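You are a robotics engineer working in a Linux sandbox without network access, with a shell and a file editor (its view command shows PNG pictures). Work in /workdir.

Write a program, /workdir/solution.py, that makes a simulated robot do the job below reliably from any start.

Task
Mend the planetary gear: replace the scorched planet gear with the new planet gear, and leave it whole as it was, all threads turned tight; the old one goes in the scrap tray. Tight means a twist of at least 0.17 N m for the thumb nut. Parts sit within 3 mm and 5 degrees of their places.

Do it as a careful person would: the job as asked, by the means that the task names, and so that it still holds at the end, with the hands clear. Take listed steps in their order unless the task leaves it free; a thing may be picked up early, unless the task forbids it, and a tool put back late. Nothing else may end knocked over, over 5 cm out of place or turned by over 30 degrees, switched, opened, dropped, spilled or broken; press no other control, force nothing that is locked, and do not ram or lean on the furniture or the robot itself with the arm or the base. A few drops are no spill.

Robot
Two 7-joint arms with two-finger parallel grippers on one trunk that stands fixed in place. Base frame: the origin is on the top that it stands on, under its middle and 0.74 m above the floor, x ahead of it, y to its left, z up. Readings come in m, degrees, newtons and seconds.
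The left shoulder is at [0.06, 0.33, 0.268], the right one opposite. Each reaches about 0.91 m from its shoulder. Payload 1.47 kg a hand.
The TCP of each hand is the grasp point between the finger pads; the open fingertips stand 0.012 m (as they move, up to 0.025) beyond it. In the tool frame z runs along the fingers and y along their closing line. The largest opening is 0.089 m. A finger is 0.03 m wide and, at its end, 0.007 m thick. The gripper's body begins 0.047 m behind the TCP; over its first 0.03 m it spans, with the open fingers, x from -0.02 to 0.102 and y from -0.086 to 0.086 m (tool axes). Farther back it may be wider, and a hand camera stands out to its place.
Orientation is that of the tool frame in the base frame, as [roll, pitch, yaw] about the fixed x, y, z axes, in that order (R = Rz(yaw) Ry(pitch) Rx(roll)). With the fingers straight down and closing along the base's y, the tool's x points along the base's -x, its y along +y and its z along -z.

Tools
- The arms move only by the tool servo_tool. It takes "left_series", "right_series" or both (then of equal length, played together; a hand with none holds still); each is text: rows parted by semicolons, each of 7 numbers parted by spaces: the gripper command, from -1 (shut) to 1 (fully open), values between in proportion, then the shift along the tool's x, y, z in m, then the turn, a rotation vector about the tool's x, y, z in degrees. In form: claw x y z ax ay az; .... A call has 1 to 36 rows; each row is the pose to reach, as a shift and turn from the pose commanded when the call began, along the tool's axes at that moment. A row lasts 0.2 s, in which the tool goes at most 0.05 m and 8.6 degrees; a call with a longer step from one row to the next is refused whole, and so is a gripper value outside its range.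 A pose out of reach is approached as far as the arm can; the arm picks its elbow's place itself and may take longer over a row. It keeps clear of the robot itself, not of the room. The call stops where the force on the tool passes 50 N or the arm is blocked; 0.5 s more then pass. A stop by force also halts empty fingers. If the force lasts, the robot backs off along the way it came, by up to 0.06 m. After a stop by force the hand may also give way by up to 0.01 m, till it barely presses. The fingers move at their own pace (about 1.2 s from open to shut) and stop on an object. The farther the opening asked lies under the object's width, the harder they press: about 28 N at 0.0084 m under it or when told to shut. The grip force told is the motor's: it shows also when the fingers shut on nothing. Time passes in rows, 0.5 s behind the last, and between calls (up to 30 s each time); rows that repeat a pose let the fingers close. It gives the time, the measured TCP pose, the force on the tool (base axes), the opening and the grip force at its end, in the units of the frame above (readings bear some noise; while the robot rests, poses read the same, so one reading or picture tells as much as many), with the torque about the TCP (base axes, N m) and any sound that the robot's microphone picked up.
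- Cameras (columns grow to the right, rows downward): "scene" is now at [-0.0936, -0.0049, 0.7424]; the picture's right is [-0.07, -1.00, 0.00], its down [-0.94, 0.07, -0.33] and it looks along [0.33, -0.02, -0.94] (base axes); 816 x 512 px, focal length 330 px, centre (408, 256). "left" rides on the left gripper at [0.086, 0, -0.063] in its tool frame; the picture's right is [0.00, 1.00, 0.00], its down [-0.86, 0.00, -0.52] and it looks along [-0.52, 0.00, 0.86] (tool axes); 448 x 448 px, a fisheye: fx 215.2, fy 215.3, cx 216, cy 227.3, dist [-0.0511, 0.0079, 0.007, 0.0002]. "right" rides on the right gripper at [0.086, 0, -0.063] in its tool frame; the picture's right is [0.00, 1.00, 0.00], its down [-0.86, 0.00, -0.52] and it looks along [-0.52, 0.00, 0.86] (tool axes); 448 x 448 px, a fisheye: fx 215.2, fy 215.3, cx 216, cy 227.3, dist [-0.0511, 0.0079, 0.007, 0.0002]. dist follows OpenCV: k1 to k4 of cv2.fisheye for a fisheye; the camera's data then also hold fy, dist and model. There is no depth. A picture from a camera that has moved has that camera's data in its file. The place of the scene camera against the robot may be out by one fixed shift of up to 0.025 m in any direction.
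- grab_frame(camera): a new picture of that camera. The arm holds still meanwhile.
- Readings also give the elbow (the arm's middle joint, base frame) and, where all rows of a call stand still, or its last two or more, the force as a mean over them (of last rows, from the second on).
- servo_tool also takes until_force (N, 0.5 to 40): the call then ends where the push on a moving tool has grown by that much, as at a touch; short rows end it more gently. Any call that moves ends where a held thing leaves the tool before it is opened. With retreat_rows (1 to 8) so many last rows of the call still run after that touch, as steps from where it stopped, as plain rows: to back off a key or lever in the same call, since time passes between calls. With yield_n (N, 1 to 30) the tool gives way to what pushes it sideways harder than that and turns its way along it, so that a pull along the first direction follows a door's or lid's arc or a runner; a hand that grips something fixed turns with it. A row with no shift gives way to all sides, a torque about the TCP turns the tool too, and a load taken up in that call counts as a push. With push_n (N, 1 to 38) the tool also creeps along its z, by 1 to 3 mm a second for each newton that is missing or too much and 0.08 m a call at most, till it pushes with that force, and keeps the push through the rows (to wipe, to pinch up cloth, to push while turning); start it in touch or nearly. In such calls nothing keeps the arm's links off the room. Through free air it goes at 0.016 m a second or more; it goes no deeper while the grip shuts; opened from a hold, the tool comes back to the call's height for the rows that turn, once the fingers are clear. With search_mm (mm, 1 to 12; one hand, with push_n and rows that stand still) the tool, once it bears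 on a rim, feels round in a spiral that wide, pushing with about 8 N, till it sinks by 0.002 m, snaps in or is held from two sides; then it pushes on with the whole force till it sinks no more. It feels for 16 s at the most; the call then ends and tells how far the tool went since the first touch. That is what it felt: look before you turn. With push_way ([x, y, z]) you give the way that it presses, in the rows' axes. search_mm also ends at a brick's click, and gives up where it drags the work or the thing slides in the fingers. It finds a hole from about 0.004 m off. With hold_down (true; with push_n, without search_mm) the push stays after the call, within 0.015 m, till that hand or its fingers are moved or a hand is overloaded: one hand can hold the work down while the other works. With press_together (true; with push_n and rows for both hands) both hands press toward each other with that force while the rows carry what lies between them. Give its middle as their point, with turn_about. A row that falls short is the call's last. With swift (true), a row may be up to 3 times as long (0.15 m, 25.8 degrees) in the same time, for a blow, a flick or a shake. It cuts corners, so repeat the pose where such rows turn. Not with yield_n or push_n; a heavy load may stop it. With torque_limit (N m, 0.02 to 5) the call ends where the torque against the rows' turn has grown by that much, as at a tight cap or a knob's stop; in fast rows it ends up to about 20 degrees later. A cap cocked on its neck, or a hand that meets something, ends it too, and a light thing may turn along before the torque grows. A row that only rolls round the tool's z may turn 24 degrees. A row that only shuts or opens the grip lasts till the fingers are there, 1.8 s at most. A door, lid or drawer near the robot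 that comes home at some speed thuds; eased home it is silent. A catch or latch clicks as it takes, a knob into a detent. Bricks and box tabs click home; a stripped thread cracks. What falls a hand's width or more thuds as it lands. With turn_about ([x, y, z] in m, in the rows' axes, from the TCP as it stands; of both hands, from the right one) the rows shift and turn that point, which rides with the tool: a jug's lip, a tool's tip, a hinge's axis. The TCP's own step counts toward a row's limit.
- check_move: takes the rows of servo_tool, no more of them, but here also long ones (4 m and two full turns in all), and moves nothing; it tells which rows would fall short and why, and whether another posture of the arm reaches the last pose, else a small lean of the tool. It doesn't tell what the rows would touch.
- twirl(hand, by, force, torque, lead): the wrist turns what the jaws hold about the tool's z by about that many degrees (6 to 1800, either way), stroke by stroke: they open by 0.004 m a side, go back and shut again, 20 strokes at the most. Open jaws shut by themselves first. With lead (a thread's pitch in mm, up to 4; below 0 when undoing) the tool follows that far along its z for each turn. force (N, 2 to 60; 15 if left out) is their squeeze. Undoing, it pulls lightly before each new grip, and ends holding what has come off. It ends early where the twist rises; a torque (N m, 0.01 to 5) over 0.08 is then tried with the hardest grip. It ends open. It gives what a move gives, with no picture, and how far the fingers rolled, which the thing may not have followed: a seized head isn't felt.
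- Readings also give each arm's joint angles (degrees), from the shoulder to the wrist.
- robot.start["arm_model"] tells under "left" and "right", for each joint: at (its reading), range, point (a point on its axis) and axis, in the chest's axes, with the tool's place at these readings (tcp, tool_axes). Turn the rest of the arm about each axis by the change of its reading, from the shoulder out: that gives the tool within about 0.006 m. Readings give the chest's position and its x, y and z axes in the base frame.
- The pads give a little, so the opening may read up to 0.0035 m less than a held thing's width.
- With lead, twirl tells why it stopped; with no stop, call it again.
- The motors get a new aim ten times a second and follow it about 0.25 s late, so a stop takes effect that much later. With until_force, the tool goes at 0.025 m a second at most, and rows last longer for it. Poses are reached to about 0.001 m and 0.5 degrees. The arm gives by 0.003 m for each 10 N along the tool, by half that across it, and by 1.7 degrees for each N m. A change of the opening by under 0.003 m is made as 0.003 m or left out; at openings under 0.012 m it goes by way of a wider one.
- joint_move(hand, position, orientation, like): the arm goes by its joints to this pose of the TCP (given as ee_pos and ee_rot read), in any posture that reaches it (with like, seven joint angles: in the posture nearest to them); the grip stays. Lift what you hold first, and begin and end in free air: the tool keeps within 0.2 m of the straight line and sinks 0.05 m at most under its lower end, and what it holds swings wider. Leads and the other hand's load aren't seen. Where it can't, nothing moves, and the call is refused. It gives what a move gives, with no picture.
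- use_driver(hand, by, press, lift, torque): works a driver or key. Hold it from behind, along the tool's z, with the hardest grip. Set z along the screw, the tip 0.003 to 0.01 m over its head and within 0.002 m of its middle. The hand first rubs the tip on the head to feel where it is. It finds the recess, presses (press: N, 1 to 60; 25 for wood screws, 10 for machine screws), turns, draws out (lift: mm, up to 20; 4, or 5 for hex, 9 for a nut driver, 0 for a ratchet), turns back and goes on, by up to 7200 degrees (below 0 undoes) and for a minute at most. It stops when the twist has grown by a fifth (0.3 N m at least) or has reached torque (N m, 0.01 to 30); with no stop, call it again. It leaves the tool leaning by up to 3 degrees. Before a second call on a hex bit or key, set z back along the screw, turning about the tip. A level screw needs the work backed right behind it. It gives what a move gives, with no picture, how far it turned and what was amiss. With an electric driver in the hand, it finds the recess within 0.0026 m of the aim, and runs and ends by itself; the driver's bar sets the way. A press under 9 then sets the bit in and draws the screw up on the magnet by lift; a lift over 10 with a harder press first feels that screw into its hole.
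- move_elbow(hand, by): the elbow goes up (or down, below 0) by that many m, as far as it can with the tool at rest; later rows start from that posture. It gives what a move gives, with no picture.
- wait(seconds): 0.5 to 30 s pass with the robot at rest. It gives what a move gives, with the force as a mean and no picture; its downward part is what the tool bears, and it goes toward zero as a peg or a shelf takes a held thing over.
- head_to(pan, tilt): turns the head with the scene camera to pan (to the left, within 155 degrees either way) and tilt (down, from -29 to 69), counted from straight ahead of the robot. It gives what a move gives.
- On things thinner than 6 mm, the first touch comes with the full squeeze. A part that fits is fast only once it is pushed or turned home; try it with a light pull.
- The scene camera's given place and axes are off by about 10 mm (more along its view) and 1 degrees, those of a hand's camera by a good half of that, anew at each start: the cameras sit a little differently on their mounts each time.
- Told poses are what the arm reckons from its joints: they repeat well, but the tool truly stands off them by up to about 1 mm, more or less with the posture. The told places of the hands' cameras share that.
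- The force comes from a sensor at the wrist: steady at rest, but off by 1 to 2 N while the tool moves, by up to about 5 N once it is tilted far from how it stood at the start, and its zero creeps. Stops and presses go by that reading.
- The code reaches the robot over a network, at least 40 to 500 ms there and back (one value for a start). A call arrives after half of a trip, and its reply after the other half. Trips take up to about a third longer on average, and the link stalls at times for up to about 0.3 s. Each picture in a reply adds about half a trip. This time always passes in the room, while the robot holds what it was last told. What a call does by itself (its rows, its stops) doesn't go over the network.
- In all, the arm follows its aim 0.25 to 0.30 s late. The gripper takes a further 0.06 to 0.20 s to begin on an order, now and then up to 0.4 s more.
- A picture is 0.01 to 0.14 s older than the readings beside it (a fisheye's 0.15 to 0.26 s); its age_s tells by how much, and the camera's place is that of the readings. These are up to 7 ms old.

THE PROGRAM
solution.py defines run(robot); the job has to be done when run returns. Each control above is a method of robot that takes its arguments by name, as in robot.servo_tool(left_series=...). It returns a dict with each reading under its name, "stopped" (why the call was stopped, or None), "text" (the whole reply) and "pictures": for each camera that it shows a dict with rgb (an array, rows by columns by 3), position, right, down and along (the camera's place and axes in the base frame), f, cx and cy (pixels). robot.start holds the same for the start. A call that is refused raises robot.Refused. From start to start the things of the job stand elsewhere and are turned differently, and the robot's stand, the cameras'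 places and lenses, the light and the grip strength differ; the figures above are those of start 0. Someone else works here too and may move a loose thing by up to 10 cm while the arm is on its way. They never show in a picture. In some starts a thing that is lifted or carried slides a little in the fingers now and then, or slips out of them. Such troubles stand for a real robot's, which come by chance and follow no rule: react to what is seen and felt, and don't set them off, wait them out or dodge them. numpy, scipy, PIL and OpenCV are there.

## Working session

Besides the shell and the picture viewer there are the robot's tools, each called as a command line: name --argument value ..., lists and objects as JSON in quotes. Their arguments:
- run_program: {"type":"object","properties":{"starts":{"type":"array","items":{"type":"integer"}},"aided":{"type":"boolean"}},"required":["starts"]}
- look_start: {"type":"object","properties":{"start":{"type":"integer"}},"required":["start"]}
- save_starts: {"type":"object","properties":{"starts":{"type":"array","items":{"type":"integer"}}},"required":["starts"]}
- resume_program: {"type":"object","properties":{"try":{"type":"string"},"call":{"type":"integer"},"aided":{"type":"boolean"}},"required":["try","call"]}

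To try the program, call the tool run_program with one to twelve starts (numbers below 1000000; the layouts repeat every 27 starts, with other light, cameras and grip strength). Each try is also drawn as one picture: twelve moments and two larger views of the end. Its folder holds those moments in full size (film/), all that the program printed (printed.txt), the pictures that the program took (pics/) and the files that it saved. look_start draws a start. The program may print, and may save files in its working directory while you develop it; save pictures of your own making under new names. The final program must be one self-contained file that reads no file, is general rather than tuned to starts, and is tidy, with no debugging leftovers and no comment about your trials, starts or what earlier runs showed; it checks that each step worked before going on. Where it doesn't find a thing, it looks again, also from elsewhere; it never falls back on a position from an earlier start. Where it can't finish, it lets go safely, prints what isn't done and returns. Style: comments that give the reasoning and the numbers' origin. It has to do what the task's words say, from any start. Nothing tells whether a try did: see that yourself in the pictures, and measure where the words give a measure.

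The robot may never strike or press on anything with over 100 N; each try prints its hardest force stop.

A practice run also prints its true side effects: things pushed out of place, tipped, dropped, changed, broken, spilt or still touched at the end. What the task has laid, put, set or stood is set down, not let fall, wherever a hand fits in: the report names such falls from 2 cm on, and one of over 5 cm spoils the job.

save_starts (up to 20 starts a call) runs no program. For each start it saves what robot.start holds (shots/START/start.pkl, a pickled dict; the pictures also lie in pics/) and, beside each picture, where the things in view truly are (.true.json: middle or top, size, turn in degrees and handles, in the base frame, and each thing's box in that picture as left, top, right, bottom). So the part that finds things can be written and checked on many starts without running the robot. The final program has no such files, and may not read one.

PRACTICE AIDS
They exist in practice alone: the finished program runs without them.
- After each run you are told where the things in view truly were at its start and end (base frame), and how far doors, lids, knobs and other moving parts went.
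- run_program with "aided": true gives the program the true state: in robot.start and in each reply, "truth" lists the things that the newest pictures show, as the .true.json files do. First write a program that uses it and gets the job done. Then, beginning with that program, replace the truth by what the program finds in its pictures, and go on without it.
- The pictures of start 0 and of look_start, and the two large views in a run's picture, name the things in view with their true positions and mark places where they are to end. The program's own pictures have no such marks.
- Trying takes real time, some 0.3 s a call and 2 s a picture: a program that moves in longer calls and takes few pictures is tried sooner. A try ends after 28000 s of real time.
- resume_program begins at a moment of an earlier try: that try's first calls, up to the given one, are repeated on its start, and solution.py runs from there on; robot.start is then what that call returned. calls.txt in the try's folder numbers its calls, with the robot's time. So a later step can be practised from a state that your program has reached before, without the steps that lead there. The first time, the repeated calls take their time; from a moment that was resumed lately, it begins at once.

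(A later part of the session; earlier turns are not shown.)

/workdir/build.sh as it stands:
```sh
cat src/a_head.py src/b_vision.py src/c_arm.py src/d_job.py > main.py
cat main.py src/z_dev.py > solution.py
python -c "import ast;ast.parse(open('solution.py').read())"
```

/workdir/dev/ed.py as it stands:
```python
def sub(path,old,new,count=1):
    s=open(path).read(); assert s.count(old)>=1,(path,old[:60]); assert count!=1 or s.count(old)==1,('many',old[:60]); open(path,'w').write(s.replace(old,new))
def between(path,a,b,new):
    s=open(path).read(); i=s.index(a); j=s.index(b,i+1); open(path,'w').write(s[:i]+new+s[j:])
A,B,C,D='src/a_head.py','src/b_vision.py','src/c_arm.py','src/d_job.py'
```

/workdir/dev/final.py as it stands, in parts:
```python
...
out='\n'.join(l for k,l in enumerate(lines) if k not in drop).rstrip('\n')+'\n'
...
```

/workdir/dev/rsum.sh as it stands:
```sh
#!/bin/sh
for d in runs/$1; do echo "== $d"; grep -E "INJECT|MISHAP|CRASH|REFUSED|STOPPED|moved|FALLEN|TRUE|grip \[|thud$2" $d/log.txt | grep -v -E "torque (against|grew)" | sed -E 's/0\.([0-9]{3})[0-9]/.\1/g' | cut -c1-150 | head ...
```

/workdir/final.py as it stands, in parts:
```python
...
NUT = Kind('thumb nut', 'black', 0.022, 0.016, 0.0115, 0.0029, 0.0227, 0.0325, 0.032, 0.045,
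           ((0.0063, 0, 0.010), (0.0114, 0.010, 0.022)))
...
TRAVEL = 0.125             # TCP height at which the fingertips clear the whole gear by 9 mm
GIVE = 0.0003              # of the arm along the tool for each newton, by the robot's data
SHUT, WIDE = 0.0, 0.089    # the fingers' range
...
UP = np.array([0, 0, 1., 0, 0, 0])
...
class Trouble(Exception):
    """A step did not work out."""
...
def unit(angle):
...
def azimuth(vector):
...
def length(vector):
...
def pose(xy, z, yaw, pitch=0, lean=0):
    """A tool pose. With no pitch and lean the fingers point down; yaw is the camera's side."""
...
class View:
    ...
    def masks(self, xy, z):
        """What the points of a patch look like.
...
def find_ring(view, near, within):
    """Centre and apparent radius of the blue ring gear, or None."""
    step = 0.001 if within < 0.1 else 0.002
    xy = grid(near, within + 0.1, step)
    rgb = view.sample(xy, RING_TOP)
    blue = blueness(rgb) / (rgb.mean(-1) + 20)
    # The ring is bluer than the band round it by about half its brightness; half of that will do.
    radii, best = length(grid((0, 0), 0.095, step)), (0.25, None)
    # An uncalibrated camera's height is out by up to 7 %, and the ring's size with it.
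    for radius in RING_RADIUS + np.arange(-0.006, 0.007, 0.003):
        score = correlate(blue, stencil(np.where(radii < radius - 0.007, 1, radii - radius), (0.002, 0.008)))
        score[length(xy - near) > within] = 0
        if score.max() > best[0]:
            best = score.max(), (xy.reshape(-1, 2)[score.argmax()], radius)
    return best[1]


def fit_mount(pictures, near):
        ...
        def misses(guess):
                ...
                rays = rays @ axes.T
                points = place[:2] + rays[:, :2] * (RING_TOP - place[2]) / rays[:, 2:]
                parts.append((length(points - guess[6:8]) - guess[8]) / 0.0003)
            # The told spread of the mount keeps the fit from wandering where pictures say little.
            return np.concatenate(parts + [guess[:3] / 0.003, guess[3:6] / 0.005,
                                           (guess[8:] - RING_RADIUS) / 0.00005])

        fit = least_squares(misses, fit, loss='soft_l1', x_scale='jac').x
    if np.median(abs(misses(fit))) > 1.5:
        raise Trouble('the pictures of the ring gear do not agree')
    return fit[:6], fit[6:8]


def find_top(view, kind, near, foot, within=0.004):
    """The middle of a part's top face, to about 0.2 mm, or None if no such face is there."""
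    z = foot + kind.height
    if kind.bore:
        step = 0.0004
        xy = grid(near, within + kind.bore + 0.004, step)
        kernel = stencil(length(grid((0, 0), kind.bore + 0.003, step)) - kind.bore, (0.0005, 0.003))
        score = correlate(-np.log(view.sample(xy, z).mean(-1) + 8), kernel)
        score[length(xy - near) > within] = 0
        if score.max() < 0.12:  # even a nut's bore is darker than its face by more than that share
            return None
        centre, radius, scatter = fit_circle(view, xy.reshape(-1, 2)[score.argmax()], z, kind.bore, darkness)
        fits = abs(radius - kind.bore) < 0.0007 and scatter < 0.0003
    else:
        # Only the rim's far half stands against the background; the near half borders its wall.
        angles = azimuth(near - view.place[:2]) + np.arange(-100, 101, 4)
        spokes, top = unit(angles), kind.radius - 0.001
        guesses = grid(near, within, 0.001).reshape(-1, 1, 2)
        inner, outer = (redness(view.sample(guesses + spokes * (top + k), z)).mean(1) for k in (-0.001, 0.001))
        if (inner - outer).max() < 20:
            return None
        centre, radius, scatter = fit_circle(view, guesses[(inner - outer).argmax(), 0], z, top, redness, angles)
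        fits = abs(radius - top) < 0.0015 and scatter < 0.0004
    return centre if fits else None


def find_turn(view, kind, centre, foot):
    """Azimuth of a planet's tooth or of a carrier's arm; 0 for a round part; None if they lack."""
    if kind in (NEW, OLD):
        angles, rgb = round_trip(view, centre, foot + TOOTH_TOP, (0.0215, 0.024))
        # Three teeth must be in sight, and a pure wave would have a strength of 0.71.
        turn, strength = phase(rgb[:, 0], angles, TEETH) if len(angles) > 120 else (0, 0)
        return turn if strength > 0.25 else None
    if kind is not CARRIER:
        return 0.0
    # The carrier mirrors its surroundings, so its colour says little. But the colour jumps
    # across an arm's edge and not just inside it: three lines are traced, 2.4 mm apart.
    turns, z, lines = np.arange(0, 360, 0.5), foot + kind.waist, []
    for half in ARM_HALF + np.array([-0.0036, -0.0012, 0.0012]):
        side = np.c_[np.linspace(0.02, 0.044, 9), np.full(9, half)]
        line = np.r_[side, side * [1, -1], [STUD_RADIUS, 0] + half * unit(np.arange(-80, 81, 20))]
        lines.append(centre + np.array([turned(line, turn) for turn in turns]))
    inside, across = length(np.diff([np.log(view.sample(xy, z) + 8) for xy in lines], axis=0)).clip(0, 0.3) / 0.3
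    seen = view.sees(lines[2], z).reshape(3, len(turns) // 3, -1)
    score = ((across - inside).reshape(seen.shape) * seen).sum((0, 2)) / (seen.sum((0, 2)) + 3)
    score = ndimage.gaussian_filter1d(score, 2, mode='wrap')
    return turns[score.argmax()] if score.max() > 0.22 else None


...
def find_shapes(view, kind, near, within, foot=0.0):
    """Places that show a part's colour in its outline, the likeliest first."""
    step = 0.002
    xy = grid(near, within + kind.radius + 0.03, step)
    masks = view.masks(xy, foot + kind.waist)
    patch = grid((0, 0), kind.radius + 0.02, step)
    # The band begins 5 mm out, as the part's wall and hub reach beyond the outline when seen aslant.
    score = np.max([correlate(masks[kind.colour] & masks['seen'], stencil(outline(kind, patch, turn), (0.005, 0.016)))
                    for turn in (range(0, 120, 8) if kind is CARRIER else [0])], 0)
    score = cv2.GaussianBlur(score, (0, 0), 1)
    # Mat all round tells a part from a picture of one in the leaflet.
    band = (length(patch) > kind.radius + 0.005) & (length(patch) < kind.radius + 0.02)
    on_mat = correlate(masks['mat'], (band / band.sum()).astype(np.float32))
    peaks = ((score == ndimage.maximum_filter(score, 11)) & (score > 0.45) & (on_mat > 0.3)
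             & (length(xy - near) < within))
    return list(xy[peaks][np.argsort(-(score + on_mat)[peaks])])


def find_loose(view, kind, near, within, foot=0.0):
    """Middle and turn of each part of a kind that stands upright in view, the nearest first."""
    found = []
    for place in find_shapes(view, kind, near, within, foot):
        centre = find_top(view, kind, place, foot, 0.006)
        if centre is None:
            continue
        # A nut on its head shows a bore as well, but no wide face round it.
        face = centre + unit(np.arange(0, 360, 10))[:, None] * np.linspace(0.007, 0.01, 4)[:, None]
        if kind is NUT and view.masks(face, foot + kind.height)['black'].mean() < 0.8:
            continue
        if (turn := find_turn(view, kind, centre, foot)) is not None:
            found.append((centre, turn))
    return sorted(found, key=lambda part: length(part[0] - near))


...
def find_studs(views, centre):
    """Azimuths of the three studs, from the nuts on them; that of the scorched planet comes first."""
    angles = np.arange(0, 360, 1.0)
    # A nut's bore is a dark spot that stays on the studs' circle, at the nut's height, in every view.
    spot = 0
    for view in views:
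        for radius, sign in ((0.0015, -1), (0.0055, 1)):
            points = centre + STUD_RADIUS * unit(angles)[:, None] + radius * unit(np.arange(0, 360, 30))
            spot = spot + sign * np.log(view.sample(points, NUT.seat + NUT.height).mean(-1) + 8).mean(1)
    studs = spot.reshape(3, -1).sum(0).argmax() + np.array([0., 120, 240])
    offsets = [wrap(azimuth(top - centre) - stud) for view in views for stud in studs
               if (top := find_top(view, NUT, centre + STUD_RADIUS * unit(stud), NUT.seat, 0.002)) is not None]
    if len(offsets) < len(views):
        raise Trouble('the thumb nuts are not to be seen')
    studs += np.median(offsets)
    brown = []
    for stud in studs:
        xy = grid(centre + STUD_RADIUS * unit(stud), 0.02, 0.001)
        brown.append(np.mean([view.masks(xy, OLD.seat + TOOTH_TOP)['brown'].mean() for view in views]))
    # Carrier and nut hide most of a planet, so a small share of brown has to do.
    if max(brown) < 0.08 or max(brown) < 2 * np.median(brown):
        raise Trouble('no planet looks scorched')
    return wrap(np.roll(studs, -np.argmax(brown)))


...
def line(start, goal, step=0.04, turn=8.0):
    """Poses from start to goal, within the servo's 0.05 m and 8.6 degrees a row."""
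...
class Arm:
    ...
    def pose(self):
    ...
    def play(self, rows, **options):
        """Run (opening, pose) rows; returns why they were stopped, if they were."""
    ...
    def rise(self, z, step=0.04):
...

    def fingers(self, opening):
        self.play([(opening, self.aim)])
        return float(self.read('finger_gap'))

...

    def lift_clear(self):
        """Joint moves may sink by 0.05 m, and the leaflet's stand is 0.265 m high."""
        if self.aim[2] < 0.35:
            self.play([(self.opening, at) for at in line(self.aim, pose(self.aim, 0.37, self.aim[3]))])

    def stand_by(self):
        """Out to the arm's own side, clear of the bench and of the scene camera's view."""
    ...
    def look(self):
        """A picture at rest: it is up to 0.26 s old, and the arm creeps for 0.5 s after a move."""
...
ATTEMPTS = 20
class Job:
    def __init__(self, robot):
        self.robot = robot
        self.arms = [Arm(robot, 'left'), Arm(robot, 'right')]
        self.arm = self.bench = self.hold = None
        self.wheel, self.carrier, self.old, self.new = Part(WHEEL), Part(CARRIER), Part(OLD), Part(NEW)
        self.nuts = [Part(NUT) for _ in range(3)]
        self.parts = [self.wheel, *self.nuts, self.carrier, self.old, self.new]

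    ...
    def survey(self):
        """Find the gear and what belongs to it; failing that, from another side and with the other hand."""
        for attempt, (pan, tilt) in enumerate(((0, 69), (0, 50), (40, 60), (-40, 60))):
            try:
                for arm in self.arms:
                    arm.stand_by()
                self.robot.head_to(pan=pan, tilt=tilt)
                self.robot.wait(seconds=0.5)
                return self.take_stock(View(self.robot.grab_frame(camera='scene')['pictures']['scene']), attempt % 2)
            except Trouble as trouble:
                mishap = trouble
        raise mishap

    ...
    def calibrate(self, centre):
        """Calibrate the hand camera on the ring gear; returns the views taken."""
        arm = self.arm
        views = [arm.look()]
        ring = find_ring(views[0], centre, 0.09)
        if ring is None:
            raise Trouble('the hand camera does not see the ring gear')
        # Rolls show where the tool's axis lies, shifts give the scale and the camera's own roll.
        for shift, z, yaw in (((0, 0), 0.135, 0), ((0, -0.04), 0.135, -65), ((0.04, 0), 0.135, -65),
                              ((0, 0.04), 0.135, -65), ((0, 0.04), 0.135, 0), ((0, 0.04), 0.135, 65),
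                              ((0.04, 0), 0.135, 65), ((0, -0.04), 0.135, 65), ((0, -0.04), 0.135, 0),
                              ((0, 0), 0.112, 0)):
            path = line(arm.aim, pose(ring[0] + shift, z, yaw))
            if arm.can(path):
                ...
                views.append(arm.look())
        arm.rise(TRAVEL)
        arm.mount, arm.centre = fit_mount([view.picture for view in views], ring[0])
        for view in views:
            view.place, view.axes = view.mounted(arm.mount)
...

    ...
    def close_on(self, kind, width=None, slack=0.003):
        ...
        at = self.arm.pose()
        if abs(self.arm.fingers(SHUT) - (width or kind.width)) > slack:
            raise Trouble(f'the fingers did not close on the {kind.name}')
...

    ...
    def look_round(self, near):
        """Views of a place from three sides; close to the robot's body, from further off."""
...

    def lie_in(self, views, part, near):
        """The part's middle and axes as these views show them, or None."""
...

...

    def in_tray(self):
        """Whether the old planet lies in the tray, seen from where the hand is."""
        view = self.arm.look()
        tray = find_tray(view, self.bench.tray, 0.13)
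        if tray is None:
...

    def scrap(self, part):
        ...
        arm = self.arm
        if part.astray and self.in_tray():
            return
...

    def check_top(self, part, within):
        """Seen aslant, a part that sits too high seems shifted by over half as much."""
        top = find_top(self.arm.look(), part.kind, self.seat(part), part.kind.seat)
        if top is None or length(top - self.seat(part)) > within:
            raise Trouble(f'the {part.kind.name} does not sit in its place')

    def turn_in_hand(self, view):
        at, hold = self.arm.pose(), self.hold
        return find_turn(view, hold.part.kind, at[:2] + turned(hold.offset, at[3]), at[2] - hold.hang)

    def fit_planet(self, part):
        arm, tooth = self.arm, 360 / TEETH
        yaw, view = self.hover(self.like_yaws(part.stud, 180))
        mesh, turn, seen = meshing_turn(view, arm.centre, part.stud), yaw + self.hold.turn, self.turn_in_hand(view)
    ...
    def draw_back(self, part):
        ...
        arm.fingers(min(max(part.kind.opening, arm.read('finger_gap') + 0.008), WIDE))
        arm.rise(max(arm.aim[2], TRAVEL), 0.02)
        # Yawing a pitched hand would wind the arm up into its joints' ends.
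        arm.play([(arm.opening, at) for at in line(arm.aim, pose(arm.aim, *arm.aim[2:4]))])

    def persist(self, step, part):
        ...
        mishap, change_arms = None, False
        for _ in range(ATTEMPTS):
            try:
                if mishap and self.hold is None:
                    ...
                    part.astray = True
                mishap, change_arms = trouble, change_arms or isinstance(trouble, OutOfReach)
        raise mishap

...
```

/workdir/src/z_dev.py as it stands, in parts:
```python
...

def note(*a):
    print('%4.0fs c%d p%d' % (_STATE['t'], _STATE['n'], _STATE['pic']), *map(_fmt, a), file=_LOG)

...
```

```bash
cd /workdir && python - <<'E'
import sys; sys.path.insert(0,'dev')
from ed import *
# ---- retreat
sub(C,'''    def fingers(self, opening):
''','''    def lift(self, z):
        """Take the empty hand up to z. Beside an arm's base its shoulder is in the way, so the hand edges out."""
        for _ in range(8):
            if self.aim[2] < z - 0.001:
                self.play([(self.opening, at) for at in line(self.aim, self.aim + UP * (z - self.aim[2]), 0.03)])
            if self.aim[2] > z - 0.01:
                return
            note('EDGE', self.aim)
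            way = MIDDLE - self.aim[:2]
            self.play([(self.opening, pose(self.aim[:2] + 0.02 * way / length(way), *self.aim[2:]))])

    def fingers(self, opening):
''')
sub(C,'''    def lift_clear(self):
        """Joint moves may sink by 0.05 m, and the leaflet's stand is 0.265 m high."""
        if self.aim[2] < 0.35:
            self.play([(self.opening, at) for at in line(self.aim, pose(self.aim, 0.37, self.aim[3]))])
''','''    def lift_clear(self):
        """Joint moves may sink by 0.05 m, and the leaflet's stand is 0.265 m high."""
        if self.aim[2] < 0.35:
            self.lift(0.37)
''')
sub(A,'''GIVE = 0.0003 ''','''MIDDLE = np.array([0.2, 0])  # in front of the mast and between the arms, where nothing overhangs the bench
GIVE = 0.0003 ''')
sub(D,'''        self.hold = None
        arm.rise(end[2] + 0.04, 0.02)
''','''        self.hold = None
        arm.lift(end[2] + 0.04)
''')
sub(D,'''        arm.rise(max(arm.aim[2], TRAVEL), 0.02)
        # Yawing''','''        arm.lift(TRAVEL)
        # Yawing''')
sub(D,'''            arm.rise(max(arm.aim[2], TRAVEL), 0.02)
            arm.stand_by()''','''            arm.stand_by()''')
# ---- second looks
sub(D,'''    def in_tray(self):
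        """Whether the old planet lies in the tray, seen from where the hand is."""
        view = self.arm.look()
''','''    def in_tray(self, view):
        """Whether this view shows the old planet in the tray."""
''')
sub(D,"if part.astray and self.in_tray():","if part.astray and self.in_tray(arm.look()):")
sub(D,'''        arm.rise(TRAVEL)
        if not self.in_tray():
''','''        arm.lift(TRAVEL)
        if not self.confirm(self.in_tray, part.place):
''')
sub(D,'''    def lie_in(self, views, part, near):''','''    def confirm(self, test, near):
        """Whether a view of a place passes the test: from where the hand is, or else from another side."""
        return test(self.arm.look()) or any(map(test, self.look_round(near)))

    def lie_in(self, views, part, near):''')
between(D,"    def check_top(self, part, within):","    def turn_in_hand",'''    def check_top(self, part, within):
        """Seen aslant, a part that sits too high seems shifted by over half as much."""
        seat = self.seat(part)

        def sits(view):
            top = find_top(view, part.kind, seat, part.kind.seat)
            note('fitted', part.kind.name, None if top is None else top - seat)
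            return top is not None and length(top - seat) < within

        if not self.confirm(sits, seat):
            raise Trouble(f'the {part.kind.name} does not sit in its place')

''')
sub(D,'''        for _ in range(ATTEMPTS):
            try:''','''        for attempt in range(1, ATTEMPTS + 1):
            try:''')
sub(D,'''                mishap, change_arms = trouble, change_arms or isinstance(trouble, OutOfReach)
''','''                # Where one arm fails again and again, the other brings its own posture and camera.
                change_arms |= isinstance(trouble, OutOfReach) or attempt % 6 == 0
                mishap = trouble
''')
# ---- margins
sub(B,"""            best = score.max(), (xy.reshape(-1, 2)[score.argmax()], radius)
""","""            best = score.max(), (xy.reshape(-1, 2)[score.argmax()], radius)
    note('margin', 'ring', best[0], best[1] is not None)
""")
sub(B,"""    if np.median(abs(misses(fit))) > 1.5:""","""    note('margin', 'mount', np.median(abs(misses(fit))), len(sightings))
    if np.median(abs(misses(fit))) > 1.5:""")
sub(B,"""        if score.max() < 0.12:""","""        note('margin', 'bore', score.max(), kind.name)
        if score.max() < 0.12:""")
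sub(B,"""        fits = abs(radius - kind.bore) <""","""        note('margin', 'circle', 1000 * (radius - kind.bore), 1000 * scatter, kind.name)
        fits = abs(radius - kind.bore) <""")
sub(B,"""        if (inner - outer).max() < 20:""","""        note('margin', 'rim', float((inner - outer).max()))
        if (inner - outer).max() < 20:""")
sub(B,"""        fits = abs(radius - top) <""","""        note('margin', 'circle', 1000 * (radius - top), 1000 * scatter, kind.name)
        fits = abs(radius - top) <""")
sub(B,"""        return turn if strength > 0.25 else None""","""        note('margin', 'teeth', float(strength), len(angles))
        return turn if strength > 0.25 else None""")
sub(B,"""    return turns[score.argmax()] if score.max() > 0.22""","""    note('margin', 'arms', float(score.max()))
    return turns[score.argmax()] if score.max() > 0.22""")
sub(B,"""    return list(xy[peaks]""","""    note('margin', 'shape', kind.name, np.c_[score[peaks], on_mat[peaks]][np.argsort(-(score + on_mat)[peaks])][:2])
    return list(xy[peaks]""")
sub(B,"""        if kind is NUT and view.masks(face""","""        note('margin', 'face', view.masks(face, foot + kind.height)['black'].mean(), kind.name)
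        if kind is NUT and view.masks(face""")
sub(B,"""    if len(offsets) < len(views):""","""    note('margin', 'offsets', len(offsets), len(views))
    if len(offsets) < len(views):""")
sub(B,"""    # Carrier and nut hide most""","""    note('margin', 'brown', max(brown), np.median(brown))
    # Carrier and nut hide most""")
sub(D,'''        if abs(self.arm.fingers(SHUT) - (width or kind.width)) > slack:''','''        gap = self.arm.fingers(SHUT)
        note('margin', 'gap', 1000 * (gap - (width or kind.width)), kind.name)
        if abs(gap - (width or kind.width)) > slack:''')
E
sed -i "s/^def note(\*a):/def note(*a):\n    if a[0] == 'margin':\n        import sys\n        f, who = sys._getframe(1), []\n        while f and len(who) < 6: who.append(f.f_code.co_name); f = f.f_back\n        a += ('@' + next((w for w in who if w in ('stand_over', 'park', 'hover', 'pick_up', 'take_off', 'sits', 'find_studs', 'search', 'take_stock', 'fit_carrier', 'fit_planet', 'lie_in', 'in_tray', 'scrap', 'retrieve', 'calibrate')), who[1]),)/" src/z_dev.py
sh build.sh && python dev/final.py; awk 'length>120' final.py; sed -n 76,86p src/a_head.py
```

```text
never called run
1735 lines


class Trouble(Exception):
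    """A step did not work out."""


class OutOfReach(Trouble):
    """The arm at work can't get there; the other one may."""


class Astray(Trouble):
```

```bash
cd /workdir && python - <<'E'
import sys; sys.path.insert(0,'dev')
from ed import *
between(C,"    def lift(self, z):","    def fingers(self",'''    def lift(self, z):
        """Take the empty hand up to z. Beside an arm's base its shoulder is in the way, so the hand edges out."""
        for _ in range(8):
            with contextlib.suppress(OutOfReach):
                return self.rise(max(z, self.aim[2]), 0.03)
            note('EDGE', self.aim)
            aside = self.aim[:2] + 0.02 * unit(azimuth(MIDDLE - self.aim[:2]))
            self.play([(self.opening, pose(aside, *self.aim[2:]))], until_force=5)

''')
sub(A,"MIDDLE = np.array([0.2, 0])  # in front of the mast and between the arms, where nothing overhangs the bench","MIDDLE = (0.2, 0)          # in front of the mast and between the arms, where nothing overhangs")
E
sh build.sh && python dev/final.py; awk 'length>120' final.py
```

```text
never called run
1733 lines
```

run_program --starts '[58,56,85,83,63,64,65,66]'

```text
start 58: the program ran to its end; ended at 1360 s after 737 calls; force stops 0; side effects: none; picture: runs/038_start58/film.png
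truly, at the start (base frame, m): ring gear middle [0.155, 0.035, 0.022], turned 0.0 degrees; planet gear middle [0.2, 0.035, 0.026], turned 10.0 degrees; planet gear middle [0.133, 0.074, 0.026], turned 130.0 degrees; planet gear middle [0.097, -0.091, 0.012], turned -69.0 degrees; sun gear middle [0.155, 0.035, 0.045], turned 0.0 degrees; planet carrier middle [0.166, 0.035, 0.049], turned -90.0 degrees; thumb nut middle [0.2, 0.035, 0.056], turned -90.0 degrees; thumb nut middle [0.133, 0.074, 0.056], turned -90.0 degrees; thumb nut middle [0.132, -0.004, 0.056], turned -90.0 degrees; hand wheel middle [0.155, 0.035, 0.078], turned 0.0 degrees; scorched planet gear middle [0.132, -0.004, 0.026], turned -110.0 degrees; scrap top [0.104, -0.211, 0.004], turned -169.0 degrees; leaflet middle [0.436, 0.068, 0.133], turned -106.0 degrees; scrap tray middle [0.104, -0.211, 0.012], turned -169.0 degrees
truly, at the end (base frame, m): ring gear middle [0.155, 0.035, 0.022], turned 0.0 degrees; planet gear middle [0.2, 0.035, 0.026], turned 10.0 degrees; planet gear middle [0.133, 0.074, 0.026], turned 130.0 degrees; planet gear middle [0.133, -0.004, 0.026], turned -10.0 degrees; sun gear middle [0.155, 0.035, 0.045], turned 1.0 degrees; planet carrier middle [0.167, 0.035, 0.049], turned -90.0 degrees; thumb nut middle [0.2, 0.035, 0.056], turned 108.0 degrees; thumb nut middle [0.133, 0.074, 0.056], turned 13.0 degrees; thumb nut middle [0.132, -0.004, 0.056], turned 6.0 degrees; hand wheel middle [0.155, 0.035, 0.078], turned 0.0 degrees; scorched planet gear middle [0.105, -0.212, 0.016], turned -148.0 degrees; scrap top [0.104, -0.211, 0.004], turned -169.0 degrees; leaflet middle [0.418, -0.935, 0.133], turned -90.0 degrees; vacuum gauge middle [0.21, -0.81, 0.018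], turned -90.0 degrees; wheel middle [0.095, 0.86, 0.025], turned 0.0 degrees; spacer middle [0.105, 0.79, 0.027], turned -90.0 degrees
The planetary gear is mended. Thumb nuts: 0.29 N m, 0.29 N m, 0.28 N m

start 56: the program ran to its end; ended at 1092 s after 628 calls; force stops 0; side effects: none; picture: runs/038_start56/film.png
truly, at the start (base frame, m): ring gear middle [0.145, 0.065, 0.022], turned -180.0 degrees; planet gear middle [0.1, 0.065, 0.026], turned -170.0 degrees; planet gear middle [0.168, 0.026, 0.026], turned -50.0 degrees; planet gear middle [0.215, 0.207, 0.012], turned 66.0 degrees; sun gear middle [0.145, 0.065, 0.045], turned -180.0 degrees; planet carrier middle [0.134, 0.065, 0.049], turned 90.0 degrees; thumb nut middle [0.1, 0.065, 0.056], turned 90.0 degrees; thumb nut middle [0.167, 0.026, 0.056], turned 90.0 degrees; thumb nut middle [0.168, 0.104, 0.056], turned 90.0 degrees; hand wheel middle [0.145, 0.065, 0.078], turned -180.0 degrees; scorched planet gear middle [0.167, 0.104, 0.026], turned 70.0 degrees; scrap top [0.22, 0.34, 0.004], turned 90.0 degrees; scrap tray middle [0.22, 0.34, 0.012], turned 90.0 degrees
truly, at the end (base frame, m): ring gear middle [0.145, 0.065, 0.022], turned -180.0 degrees; planet gear middle [0.1, 0.065, 0.026], turned -170.0 degrees; planet gear middle [0.167, 0.026, 0.026], turned -50.0 degrees; planet gear middle [0.168, 0.104, 0.026], turned 131.0 degrees; sun gear middle [0.145, 0.065, 0.045], turned -180.0 degrees; planet carrier middle [0.134, 0.065, 0.049], turned 90.0 degrees; thumb nut middle [0.1, 0.065, 0.056], turned -151.0 degrees; thumb nut middle [0.167, 0.026, 0.056], turned -103.0 degrees; thumb nut middle [0.167, 0.104, 0.056], turned 117.0 degrees; hand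 wheel middle [0.145, 0.065, 0.078], turned -180.0 degrees; scorched planet gear middle [0.224, 0.342, 0.016], turned 13.0 degrees; scrap top [0.22, 0.34, 0.004], turned 90.0 degrees; robot chassis middle [0.152, -0.895, 0.03], turned 90.0 degrees; vacuum gauge middle [0.09, 0.91, 0.018], turned 90.0 degrees; gripper plate middle [0.185, 0.84, 0.024], turned 94.0 degrees; wheel middle [0.206, -0.76, 0.025], turned 180.0 degrees
The planetary gear is mended. Thumb nuts: 0.29 N m, 0.30 N m, 0.30 N m

start 85: the program ran to its end; ended at 1060 s after 595 calls; force stops 0; side effects: none; picture: runs/038_start85/film.png
truly, at the start (base frame, m): ring gear middle [0.155, 0.035, 0.022], turned 0.0 degrees; planet gear middle [0.2, 0.035, 0.026], turned 10.0 degrees; planet gear middle [0.133, 0.074, 0.026], turned 130.0 degrees; planet gear middle [0.097, -0.091, 0.012], turned -69.0 degrees; sun gear middle [0.155, 0.035, 0.045], turned 0.0 degrees; planet carrier middle [0.166, 0.035, 0.049], turned -90.0 degrees; thumb nut middle [0.2, 0.035, 0.056], turned -90.0 degrees; thumb nut middle [0.133, 0.074, 0.056], turned -90.0 degrees; thumb nut middle [0.132, -0.004, 0.056], turned -90.0 degrees; hand wheel middle [0.155, 0.035, 0.078], turned 0.0 degrees; scorched planet gear middle [0.132, -0.004, 0.026], turned -110.0 degrees; scrap top [0.104, -0.211, 0.004], turned -169.0 degrees; leaflet middle [0.436, 0.068, 0.133], turned -106.0 degrees
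truly, at the end (base frame, m): ring gear middle [0.155, 0.035, 0.022], turned 0.0 degrees; planet gear middle [0.2, 0.035, 0.026], turned 10.0 degrees; planet gear middle [0.133, 0.074, 0.026], turned 130.0 degrees; planet gear middle [0.133, -0.004, 0.026], turned -10.0 degrees; sun gear middle [0.155, 0.035, 0.045], turned 0.0 degrees; planet carrier middle [0.167, 0.035, 0.049], turned -90.0 degrees; thumb nut middle [0.2, 0.035, 0.056], turned 32.0 degrees; thumb nut middle [0.133, 0.074, 0.056], turned 5.0 degrees; thumb nut middle [0.132, -0.004, 0.056], turned 10.0 degrees; hand wheel middle [0.155, 0.035, 0.078], turned 0.0 degrees; scorched planet gear middle [0.104, -0.212, 0.016], turned -147.0 degrees; scrap top [0.104, -0.211, 0.004], turned -169.0 degrees; leaflet middle [0.418, -0.935, 0.133], turned -90.0 degrees; vacuum gauge middle [0.21, -0.81, 0.018], turned -90.0 degrees; spacer middle [0.105, 0.79, 0.027], turned -90.0 degrees; gauge stand middle [0.21, -0.81, 0.005], turned -90.0 degrees
The planetary gear is mended. Thumb nuts: 0.30 N m, 0.29 N m, 0.28 N m

start 83: the program ran to its end; ended at 1086 s after 626 calls; force stops 0; side effects: none; picture: runs/038_start83/film.png
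truly, at the start (base frame, m): ring gear middle [0.145, 0.065, 0.022], turned -180.0 degrees; planet gear middle [0.1, 0.065, 0.026], turned -170.0 degrees; planet gear middle [0.168, 0.026, 0.026], turned -50.0 degrees; planet gear middle [0.215, 0.207, 0.012], turned 66.0 degrees; sun gear middle [0.145, 0.065, 0.045], turned -180.0 degrees; planet carrier middle [0.134, 0.065, 0.049], turned 90.0 degrees; thumb nut middle [0.1, 0.065, 0.056], turned 90.0 degrees; thumb nut middle [0.167, 0.026, 0.056], turned 90.0 degrees; thumb nut middle [0.168, 0.104, 0.056], turned 90.0 degrees; hand wheel middle [0.145, 0.065, 0.078], turned -180.0 degrees; scorched planet gear middle [0.167, 0.104, 0.026], turned 70.0 degrees; scrap top [0.22, 0.34, 0.004], turned 90.0 degrees; scrap tray middle [0.22, 0.34, 0.012], turned 90.0 degrees
truly, at the end (base frame, m): ring gear middle [0.145, 0.065, 0.022], turned 180.0 degrees; planet gear middle [0.1, 0.065, 0.026], turned -170.0 degrees; planet gear middle [0.167, 0.026, 0.026], turned -51.0 degrees; planet gear middle [0.167, 0.104, 0.026], turned 129.0 degrees; sun gear middle [0.145, 0.065, 0.045], turned -180.0 degrees; planet carrier middle [0.134, 0.065, 0.049], turned 91.0 degrees; thumb nut middle [0.1, 0.065, 0.056], turned -175.0 degrees; thumb nut middle [0.167, 0.026, 0.056], turned -100.0 degrees; thumb nut middle [0.167, 0.104, 0.056], turned 125.0 degrees; hand wheel middle [0.145, 0.065, 0.078], turned 180.0 degrees; scorched planet gear middle [0.22, 0.338, 0.016], turned 12.0 degrees; scrap top [0.22, 0.34, 0.004], turned 90.0 degrees; robot chassis middle [0.152, -0.895, 0.03], turned 90.0 degrees; wheel middle [0.206, -0.76, 0.025], turned 180.0 degrees; gripper plate middle [0.185, 0.84, 0.024], turned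 94.0 degrees; wheel middle [0.206, -1.03, 0.025], turned 0.0 degrees
The planetary gear is mended. Thumb nuts: 0.29 N m, 0.30 N m, 0.29 N m

start 63: the program ran to its end; ended at 1020 s after 522 calls; force stops 0; side effects: none; picture: runs/038_start63/film.png
truly, at the start (base frame, m): ring gear middle [0.155, 0.035, 0.022], turned 0.0 degrees; planet gear middle [0.2, 0.035, 0.026], turned 10.0 degrees; planet gear middle [0.132, 0.074, 0.026], turned 130.0 degrees; planet gear middle [0.177, -0.119, 0.012], turned -37.0 degrees; sun gear middle [0.155, 0.035, 0.045], turned 0.0 degrees; planet carrier middle [0.166, 0.035, 0.049], turned -90.0 degrees; thumb nut middle [0.2, 0.035, 0.056], turned -90.0 degrees; thumb nut middle [0.133, 0.074, 0.056], turned -90.0 degrees; thumb nut middle [0.132, -0.004, 0.056], turned -90.0 degrees; hand wheel middle [0.155, 0.035, 0.078], turned 0.0 degrees; scorched planet gear middle [0.133, -0.004, 0.026], turned -110.0 degrees; scrap top [0.033, -0.184, 0.004], turned -98.0 degrees; leaflet middle [0.459, -0.041, 0.133], turned -84.0 degrees
truly, at the end (base frame, m): ring gear middle [0.155, 0.035, 0.022], turned 0.0 degrees; planet gear middle [0.2, 0.035, 0.026], turned 10.0 degrees; planet gear middle [0.133, 0.074, 0.026], turned 129.0 degrees; planet gear middle [0.133, -0.004, 0.026], turned 30.0 degrees; sun gear middle [0.155, 0.035, 0.045], turned 1.0 degrees; planet carrier middle [0.167, 0.035, 0.049], turned -90.0 degrees; thumb nut middle [0.2, 0.035, 0.056], turned 81.0 degrees; thumb nut middle [0.133, 0.074, 0.056], turned 8.0 degrees; thumb nut middle [0.133, -0.004, 0.056], turned 6.0 degrees; hand wheel middle [0.155, 0.035, 0.078], turned 0.0 degrees; scorched planet gear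 middle [0.032, -0.184, 0.016], turned -170.0 degrees; scrap top [0.033, -0.184, 0.004], turned -98.0 degrees; leaflet middle [0.419, -0.935, 0.133], turned -90.0 degrees; vacuum gauge middle [0.21, -0.81, 0.018], turned -90.0 degrees; gauge stand middle [0.21, -0.81, 0.005], turned -90.0 degrees; leaflet middle [0.449, 0.995, 0.133], turned -90.0 degrees
The planetary gear is mended. Thumb nuts: 0.32 N m, 0.27 N m, 0.30 N m

start 64: the program ran to its end; ended at 1030 s after 550 calls; force stops 0; side effects: none; picture: runs/038_start64/film.png
truly, at the start (base frame, m): ring gear middle [0.145, 0.015, 0.022], turned -180.0 degrees; planet gear middle [0.1, 0.015, 0.026], turned -170.0 degrees; planet gear middle [0.168, -0.024, 0.026], turned -50.0 degrees; planet gear middle [0.292, 0.029, 0.012], turned 80.0 degrees; sun gear middle [0.145, 0.015, 0.045], turned -180.0 degrees; planet carrier middle [0.134, 0.015, 0.049], turned 90.0 degrees; thumb nut middle [0.1, 0.015, 0.056], turned 90.0 degrees; thumb nut middle [0.167, -0.024, 0.056], turned 90.0 degrees; thumb nut middle [0.168, 0.054, 0.056], turned 90.0 degrees; hand wheel middle [0.145, 0.015, 0.078], turned -180.0 degrees; scorched planet gear middle [0.167, 0.054, 0.026], turned 70.0 degrees; scrap top [0.175, 0.186, 0.004], turned -78.0 degrees; scrap tray middle [0.175, 0.186, 0.012], turned -78.0 degrees
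truly, at the end (base frame, m): ring gear middle [0.145, 0.015, 0.022], turned 180.0 degrees; planet gear middle [0.1, 0.015, 0.026], turned -171.0 degrees; planet gear middle [0.167, -0.024, 0.026], turned -50.0 degrees; planet gear middle [0.168, 0.054, 0.026], turned 130.0 degrees; sun gear middle [0.145, 0.015, 0.045], turned -180.0 degrees; planet carrier middle [0.134, 0.015, 0.049], turned 90.0 degrees; thumb nut middle [0.1, 0.015, 0.056], turned -129.0 degrees; thumb nut middle [0.168, -0.024, 0.056], turned -172.0 degrees; thumb nut middle [0.167, 0.054, 0.056], turned -169.0 degrees; hand wheel middle [0.145, 0.015, 0.078], turned 180.0 degrees; scorched planet gear middle [0.175, 0.183, 0.016], turned 11.0 degrees; scrap top [0.175, 0.186, 0.004], turned -78.0 degrees; wheel middle [0.206, -0.81, 0.025], turned 180.0 degrees; robot chassis middle [0.152, -0.945, 0.03], turned 90.0 degrees; adapter disc middle [0.29, 0.85, 0.007], turned 110.0 degrees; spacer middle [0.195, -0.74, 0.027], turned 90.0 degrees
The planetary gear is mended. Thumb nuts: 0.29 N m, 0.28 N m, 0.32 N m

start 65: the program ran to its end; ended at 1361 s after 710 calls; force stops 1, the hardest at 54 N; side effects: none; picture: runs/038_start65/film.png
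truly, at the start (base frame, m): ring gear middle [0.155, 0.035, 0.022], turned 0.0 degrees; planet gear middle [0.2, 0.035, 0.026], turned 10.0 degrees; planet gear middle [0.133, 0.074, 0.026], turned 130.0 degrees; planet gear middle [0.158, -0.159, 0.012], turned -86.0 degrees; sun gear middle [0.155, 0.035, 0.045], turned 0.0 degrees; planet carrier middle [0.166, 0.035, 0.049], turned -90.0 degrees; thumb nut middle [0.2, 0.035, 0.056], turned -90.0 degrees; thumb nut middle [0.133, 0.074, 0.056], turned -90.0 degrees; thumb nut middle [0.132, -0.004, 0.056], turned -90.0 degrees; hand wheel middle [0.155, 0.035, 0.078], turned 0.0 degrees; scorched planet gear middle [0.132, -0.004, 0.026], turned -110.0 degrees; scrap top [0.007, -0.138, 0.004], turned -97.0 degrees; leaflet middle [0.467, -0.005, 0.133], turned -102.0 degrees
truly, at the end (base frame, m): ring gear middle [0.155, 0.035, 0.022], turned 0.0 degrees; planet gear middle [0.2, 0.035, 0.026], turned 10.0 degrees; planet gear middle [0.133, 0.074, 0.026], turned 130.0 degrees; planet gear middle [0.133, -0.005, 0.026], turned -29.0 degrees; sun gear middle [0.155, 0.035, 0.045], turned 0.0 degrees; planet carrier middle [0.166, 0.035, 0.049], turned -90.0 degrees; thumb nut middle [0.2, 0.035, 0.056], turned -8.0 degrees; thumb nut middle [0.133, 0.074, 0.056], turned 9.0 degrees; thumb nut middle [0.132, -0.004, 0.056], turned 50.0 degrees; hand wheel middle [0.155, 0.035, 0.078], turned 0.0 degrees; scorched planet gear middle [0.005, -0.139, 0.016], turned -170.0 degrees; scrap top [0.007, -0.138, 0.004], turned -97.0 degrees; leaflet middle [0.418, -0.935, 0.133], turned -90.0 degrees; vacuum gauge middle [0.21, -0.81, 0.018], turned -90.0 degrees; gauge stand middle [0.21, -0.81, 0.005],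 turned -90.0 degrees; leaflet middle [0.449, 0.995, 0.133], turned -90.0 degrees
The planetary gear is mended. Thumb nuts: 0.28 N m, 0.28 N m, 0.28 N m

start 66: the program ran to its end; ended at 1188 s after 566 calls; force stops 0; side effects: none; picture: runs/038_start66/film.png
truly, at the start (base frame, m): ring gear middle [0.145, -0.085, 0.022], turned -180.0 degrees; planet gear middle [0.1, -0.085, 0.026], turned -170.0 degrees; planet gear middle [0.168, -0.124, 0.026], turned -50.0 degrees; planet gear middle [0.245, 0.072, 0.012], turned -49.0 degrees; sun gear middle [0.145, -0.085, 0.045], turned -180.0 degrees; planet carrier middle [0.134, -0.085, 0.049], turned 90.0 degrees; thumb nut middle [0.1, -0.085, 0.056], turned 90.0 degrees; thumb nut middle [0.167, -0.124, 0.056], turned 90.0 degrees; thumb nut middle [0.168, -0.046, 0.056], turned 90.0 degrees; hand wheel middle [0.145, -0.085, 0.078], turned -180.0 degrees; scorched planet gear middle [0.167, -0.046, 0.026], turned 70.0 degrees; scrap top [0.22, 0.19, 0.004], turned 90.0 degrees; scrap tray middle [0.22, 0.19, 0.012], turned 90.0 degrees
truly, at the end (base frame, m): ring gear middle [0.145, -0.085, 0.022], turned -180.0 degrees; planet gear middle [0.1, -0.085, 0.026], turned -170.0 degrees; planet gear middle [0.167, -0.124, 0.026], turned -51.0 degrees; planet gear middle [0.167, -0.046, 0.026], turned 11.0 degrees; sun gear middle [0.145, -0.085, 0.045], turned 179.0 degrees; planet carrier middle [0.134, -0.085, 0.049], turned 90.0 degrees; thumb nut middle [0.1, -0.085, 0.056], turned -167.0 degrees; thumb nut middle [0.167, -0.124, 0.056], turned 126.0 degrees; thumb nut middle [0.167, -0.046, 0.056], turned -166.0 degrees; hand wheel middle [0.145, -0.085, 0.078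], turned 180.0 degrees; scorched planet gear middle [0.219, 0.19, 0.016], turned 10.0 degrees; scrap top [0.22, 0.19, 0.004], turned 90.0 degrees; wheel middle [0.206, -0.91, 0.025], turned 180.0 degrees; spacer middle [0.195, -0.84, 0.027], turned 90.0 degrees; spacer middle [0.195, -0.8, 0.027], turned 90.0 degrees; spacer middle [0.195, -0.76, 0.027], turned 90.0 degrees
The planetary gear is mended. Thumb nuts: 0.29 N m, 0.32 N m, 0.32 N m
```

```bash
cd /workdir; sh dev/rsum.sh '038_*' '|EDGE' 30; cat > dev/margins.py <<'E'
import sys,glob,re,collections,numpy as np
V=collections.defaultdict(list)
for pat in sys.argv[1:]:
  for f in glob.glob(f'/workdir/runs/{pat}/log.txt'):
    for l in open(f):
        m=re.match(r' *\d+s c\d+ p(\d+) margin (\w+) (.*) @(\S+)',l)
        if not m: continue
        nums=[float(x) for x in re.findall(r'-?\d+\.?\d*',m[3])]; name=' '.join(re.findall(r'[a-z]{3,}',m[3].replace('True','').replace('False','')))
        if m[2]=='shape': nums=nums[:2] or [0,0]
        if m[2] in('offsets',): nums=[nums[0]/nums[1]]
        if m[2]=='brown': nums=[nums[0],nums[0]/(nums[1]+1e-3)]
        V[m[2],name,m[4]].append((nums,f.split('/')[-2][-9:].replace('start','')+':'+m[1]))
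for k in sorted(V):
    if k[0] in('bore','circle') and k[2] in('find_studs','take_off'): continue
    if k[0]=='face' and k[1]!='thumb nut': continue
    A=np.array([v[0] for v in V[k]])
    print(*k,len(A),' | '.join('%.2f %.2f %.2f (%s,%s)'%(c.min(),np.median(c),c.max(),V[k][c.argmin()][1].split('_')[-1],V[k][c.argmax()][1].split('_')[-1]) for c in A.T))
E
python dev/margins.py '038_*'
```

```text
== runs/038_start56
 494s c288 p31 EDGE [.225 .341 .133 .000 -11.9 -1.0]
 496s c290 p31 EDGE [.225 .341 .133 -.000 -11.9 -0.9]
 497s c292 p31 EDGE [.225 .341 .133 -.000 -11.9 -0.9]
 499s c294 p31 EDGE [.225 .341 .133 -.000 -11.9 -0.9]
 500s c296 p31 EDGE [.225 .341 .133 -.000 -11.9 -0.9]
 502s c298 p31 EDGE [.225 .341 .133 -.000 -11.9 -0.9]
 504s c300 p31 EDGE [.225 .341 .133 -.000 -11.9 -0.9]
 505s c302 p31 EDGE [.225 .341 .133 -.000 -11.9 -0.9]
 582s c361 p38 moved carrier [.281 -.110] [.243 -.151]
== runs/038_start58
   1s c2 p0 REFUSED joint_move it found no way there; nothing moved
 527s c254 p30 EDGE [.103 -.211 .085 22.1 -.100 .100]
 899s c478 p50 MISHAP thumb nut OutOfReach('the arm fell short of its aim')
 902s c480 p50 STOPPED servo_tool stopped in row 6 (left hand): the held thing left the tool; the commanded pose is now the measured one
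 902s c480 p50 MISHAP thumb nut Astray('the fingers are empty')
 990s c554 p67 FALLEN thumb nut [.200 .034 .056] [.000 .000 1.0]
== runs/038_start63
== runs/038_start64
 696s c374 p50 MISHAP thumb nut Trouble('the thumb nut has slid in the fingers')
== runs/038_start65
 935s c483 p50 MISHAP thumb nut OutOfReach('the arm fell short of its aim')
 937s c485 p50 STOPPED servo_tool stopped in row 4 (left hand): the force on the tool passed its limit at 54 N (the readings are from after the stop);
 937s c485 p50 MISHAP thumb nut Trouble('stopped in row 4 (left hand): the force on the tool passed its limit at 54 N (the readings are from after the
== runs/038_start66
 454s c190 p22 STOPPED servo_tool stopped in row 11 (right hand): the held thing left the tool; the commanded pose is now the measured one
 454s c190 p22 MISHAP thumb nut Astray('the fingers are empty')
 474s c205 p25 FALLEN thumb nut [.275 -.154 .011] [.000 .000 1.0]
 481s c207 p25 grip [.275 -.154 .030 -67.5 .000 .000] .030 [.000 .000] .000 .022
== runs/038_start83
 480s c283 p31 EDGE [.227 .339 .136 .000 -12.0 -0.6]
 481s c285 p31 EDGE [.227 .339 .136 .000 -12.0 -0.6]
 483s c287 p31 EDGE [.227 .339 .136 .000 -12.0 -0.6]
 485s c289 p31 EDGE [.227 .339 .136 .000 -12.0 -0.6]
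 486s c291 p31 EDGE [.227 .339 .136 .000 -12.0 -0.6]
 488s c293 p31 EDGE [.227 .339 .136 .000 -12.0 -0.6]
 489s c295 p31 EDGE [.227 .339 .136 .000 -12.0 -0.6]
 491s c297 p31 EDGE [.227 .339 .136 .000 -12.0 -0.6]
== runs/038_start85
 550s c307 p42 MISHAP thumb nut OutOfReach('the arm fell short of its aim')
arms  fit_carrier 16 0.39 0.54 0.66 (64:41,63:41)
arms  park 8 0.60 0.64 0.66 (56:27,85:27)
arms  stand_over 18 0.42 0.65 0.72 (56:38,63:37)
bore carrier hover 8 0.70 0.94 1.48 (64:40,58:40)
bore carrier park 8 0.86 1.00 1.31 (56:27,58:27)
bore carrier pick_up 8 0.87 1.07 1.68 (66:42,58:39)
bore carrier stand_over 26 0.00 0.91 1.47 (58:37,85:37)
bore new planet hover 8 0.42 0.76 1.27 (66:38,85:35)
bore new planet pick_up 8 0.53 0.76 1.03 (66:37,58:34)
bore new planet stand_over 16 0.92 1.06 1.37 (64:33,63:32)
bore thumb nut hover 27 0.94 1.34 1.86 (83:55,85:67)
bore thumb nut lie_in 9 0.03 1.13 1.60 (66:25,58:67)
bore thumb nut park 27 0.93 1.23 2.03 (83:21,85:24)
bore thumb nut pick_up 27 0.67 1.17 2.01 (56:51,63:49)
bore thumb nut sits 24 0.93 1.25 1.76 (56:48,63:51)
bore thumb nut stand_over 202 0.01 0.21 1.93 (85:65,63:43)
brown  find_studs 8 0.19 0.30 0.40 (63:12,56:12) | 91.95 256.00 397.50 (63:12,56:12)
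circle carrier hover 8 0.16 0.22 0.55 (65:40,85:40) | 0.05 0.11 0.18 (58:40,64:40)
circle carrier park 8 -0.05 0.15 0.37 (56:27,85:27) | 0.05 0.08 0.12 (65:27,83:27)
circle carrier pick_up 8 0.25 0.32 0.67 (83:39,85:39) | 0.04 0.08 0.14 (63:39,83:39)
circle carrier stand_over 21 -1.41 0.05 1.62 (65:37,65:37) | 0.04 0.10 0.59 (58:38,65:37)
circle hand wheel hover 8 -0.57 -0.29 -0.09 (65:77,66:63) | 0.07 0.13 0.26 (63:60,64:66)
circle hand wheel park 8 0.79 0.86 1.00 (56:15,65:15) | 0.06 0.10 0.16 (63:15,56:15)
circle hand wheel pick_up 8 -0.53 -0.34 -0.07 (85:71,66:62) | 0.08 0.11 0.27 (63:59,56:61)
circle hand wheel sits 8 0.24 0.73 0.99 (64:67,66:64) | 0.10 0.13 0.31 (65:78,56:63)
circle hand wheel stand_over 16 0.70 0.91 1.12 (66:61,58:81) | 0.08 0.10 0.15 (64:63,56:60)
circle new planet hover 8 0.03 0.27 0.52 (66:38,85:35) | 0.06 0.12 0.20 (85:35,64:35)
circle new planet pick_up 8 -0.07 0.11 0.42 (56:34,63:34) | 0.09 0.13 0.17 (58:34,83:34)
circle new planet stand_over 16 -0.08 0.09 0.31 (58:32,85:33) | 0.05 0.07 0.10 (63:33,56:33)
circle thumb nut hover 27 0.11 0.38 0.58 (56:57,85:57) | 0.04 0.08 0.15 (65:72,64:45)
circle thumb nut lie_in 8 -0.03 0.17 1.20 (58:64,66:25) | 0.05 0.11 0.63 (58:64,66:25)
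circle thumb nut park 27 -0.16 0.06 0.43 (83:24,85:24) | 0.03 0.09 0.18 (63:18,83:21)
circle thumb nut pick_up 27 -0.06 0.27 0.58 (64:49,85:56) | 0.04 0.10 0.34 (65:66,56:51)
circle thumb nut sits 24 -0.18 0.01 0.37 (64:62,63:56) | 0.04 0.08 0.14 (65:73,56:48)
circle thumb nut stand_over 154 -0.90 -0.07 2.11 (66:45,65:64) | 0.04 0.17 0.62 (65:70,58:72)
face thumb nut park 27 1.00 1.00 1.00 (66:18,66:18)
face thumb nut stand_over 75 0.53 1.00 1.00 (64:58,66:45)
gap carrier pick_up 8 -0.10 0.00 0.10 (66:41,64:38)
gap carrier take_off 8 -0.10 0.00 0.10 (66:27,64:24)
gap hand wheel pick_up 8 -0.40 -0.20 -0.10 (85:70,64:64)
gap hand wheel take_off 8 -0.40 -0.20 -0.10 (85:12,64:12)
gap new planet pick_up 8 -0.40 -0.05 0.30 (63:33,65:33)
gap scorched planet take_off 8 -0.40 -0.20 0.00 (63:27,85:27)
gap thumb nut pick_up 27 -0.70 0.00 0.20 (64:54,66:46)
gap thumb nut retrieve 1 0.10 0.10 0.10 (66:25,66:25)
gap thumb nut take_off 25 -0.50 -0.30 0.00 (85:15,58:67)
mount  calibrate 11 0.53 0.59 0.70 (64:12,65:12) | 11.00 11.00 11.00 (66:12,66:12)
offsets  find_studs 8 2.45 2.68 2.91 (65:12,66:12)
rim  hover 8 27.50 34.68 50.97 (64:66,63:60)
rim  park 8 52.10 60.29 69.12 (83:15,64:15)
rim  pick_up 8 24.72 31.82 46.07 (56:61,85:71)
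rim  sits 8 44.97 49.71 70.10 (83:61,63:61)
rim  stand_over 18 5.11 63.33 74.44 (85:69,64:64)
rim  take_off 8 27.48 32.95 50.33 (83:13,85:13)
ring  calibrate 132 0.38 0.54 0.67 (85:12,83:2)
ring  take_stock 8 0.48 0.55 0.59 (64:1,63:1)
shape carrier park 8 0.60 0.65 0.70 (63:27,66:30) | 0.70 0.70 0.80 (66:30,56:27)
shape carrier stand_over 18 0.50 0.90 0.90 (56:38,66:40) | 0.60 0.85 1.00 (56:38,66:40)
shape hand wheel park 8 1.00 1.00 1.00 (66:15,66:15) | 0.70 0.90 0.90 (58:15,66:15)
shape hand wheel stand_over 16 1.00 1.00 1.00 (66:60,66:60) | 0.70 1.00 1.00 (58:82,66:60)
shape new planet stand_over 16 0.70 0.85 0.90 (85:33,66:35) | 0.90 1.00 1.00 (58:32,66:35)
shape new planet take_stock 8 0.80 0.85 0.90 (64:1,66:1) | 0.90 1.00 1.00 (58:1,66:1)
shape thumb nut park 27 0.80 0.80 0.90 (66:18,64:18) | 0.80 0.90 0.90 (66:27,66:18)
shape thumb nut stand_over 55 0.80 0.90 0.90 (66:46,66:45) | 1.00 1.00 1.00 (66:45,66:45)
teeth  fit_planet 8 0.31 0.48 0.52 (83:35,63:35) | 208.00 224.50 255.00 (83:35,65:35)
teeth  stand_over 16 0.60 0.62 0.67 (65:33,85:32) | 720.00 720.00 720.00 (66:35,66:35)
tray  in_tray 8 0.88 0.93 0.94 (56:31,85:31)
tray  scrap 16 0.87 0.92 0.94 (56:29,63:30)
tray  take_stock 8 0.89 0.92 0.94 (65:1,56:1)
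```

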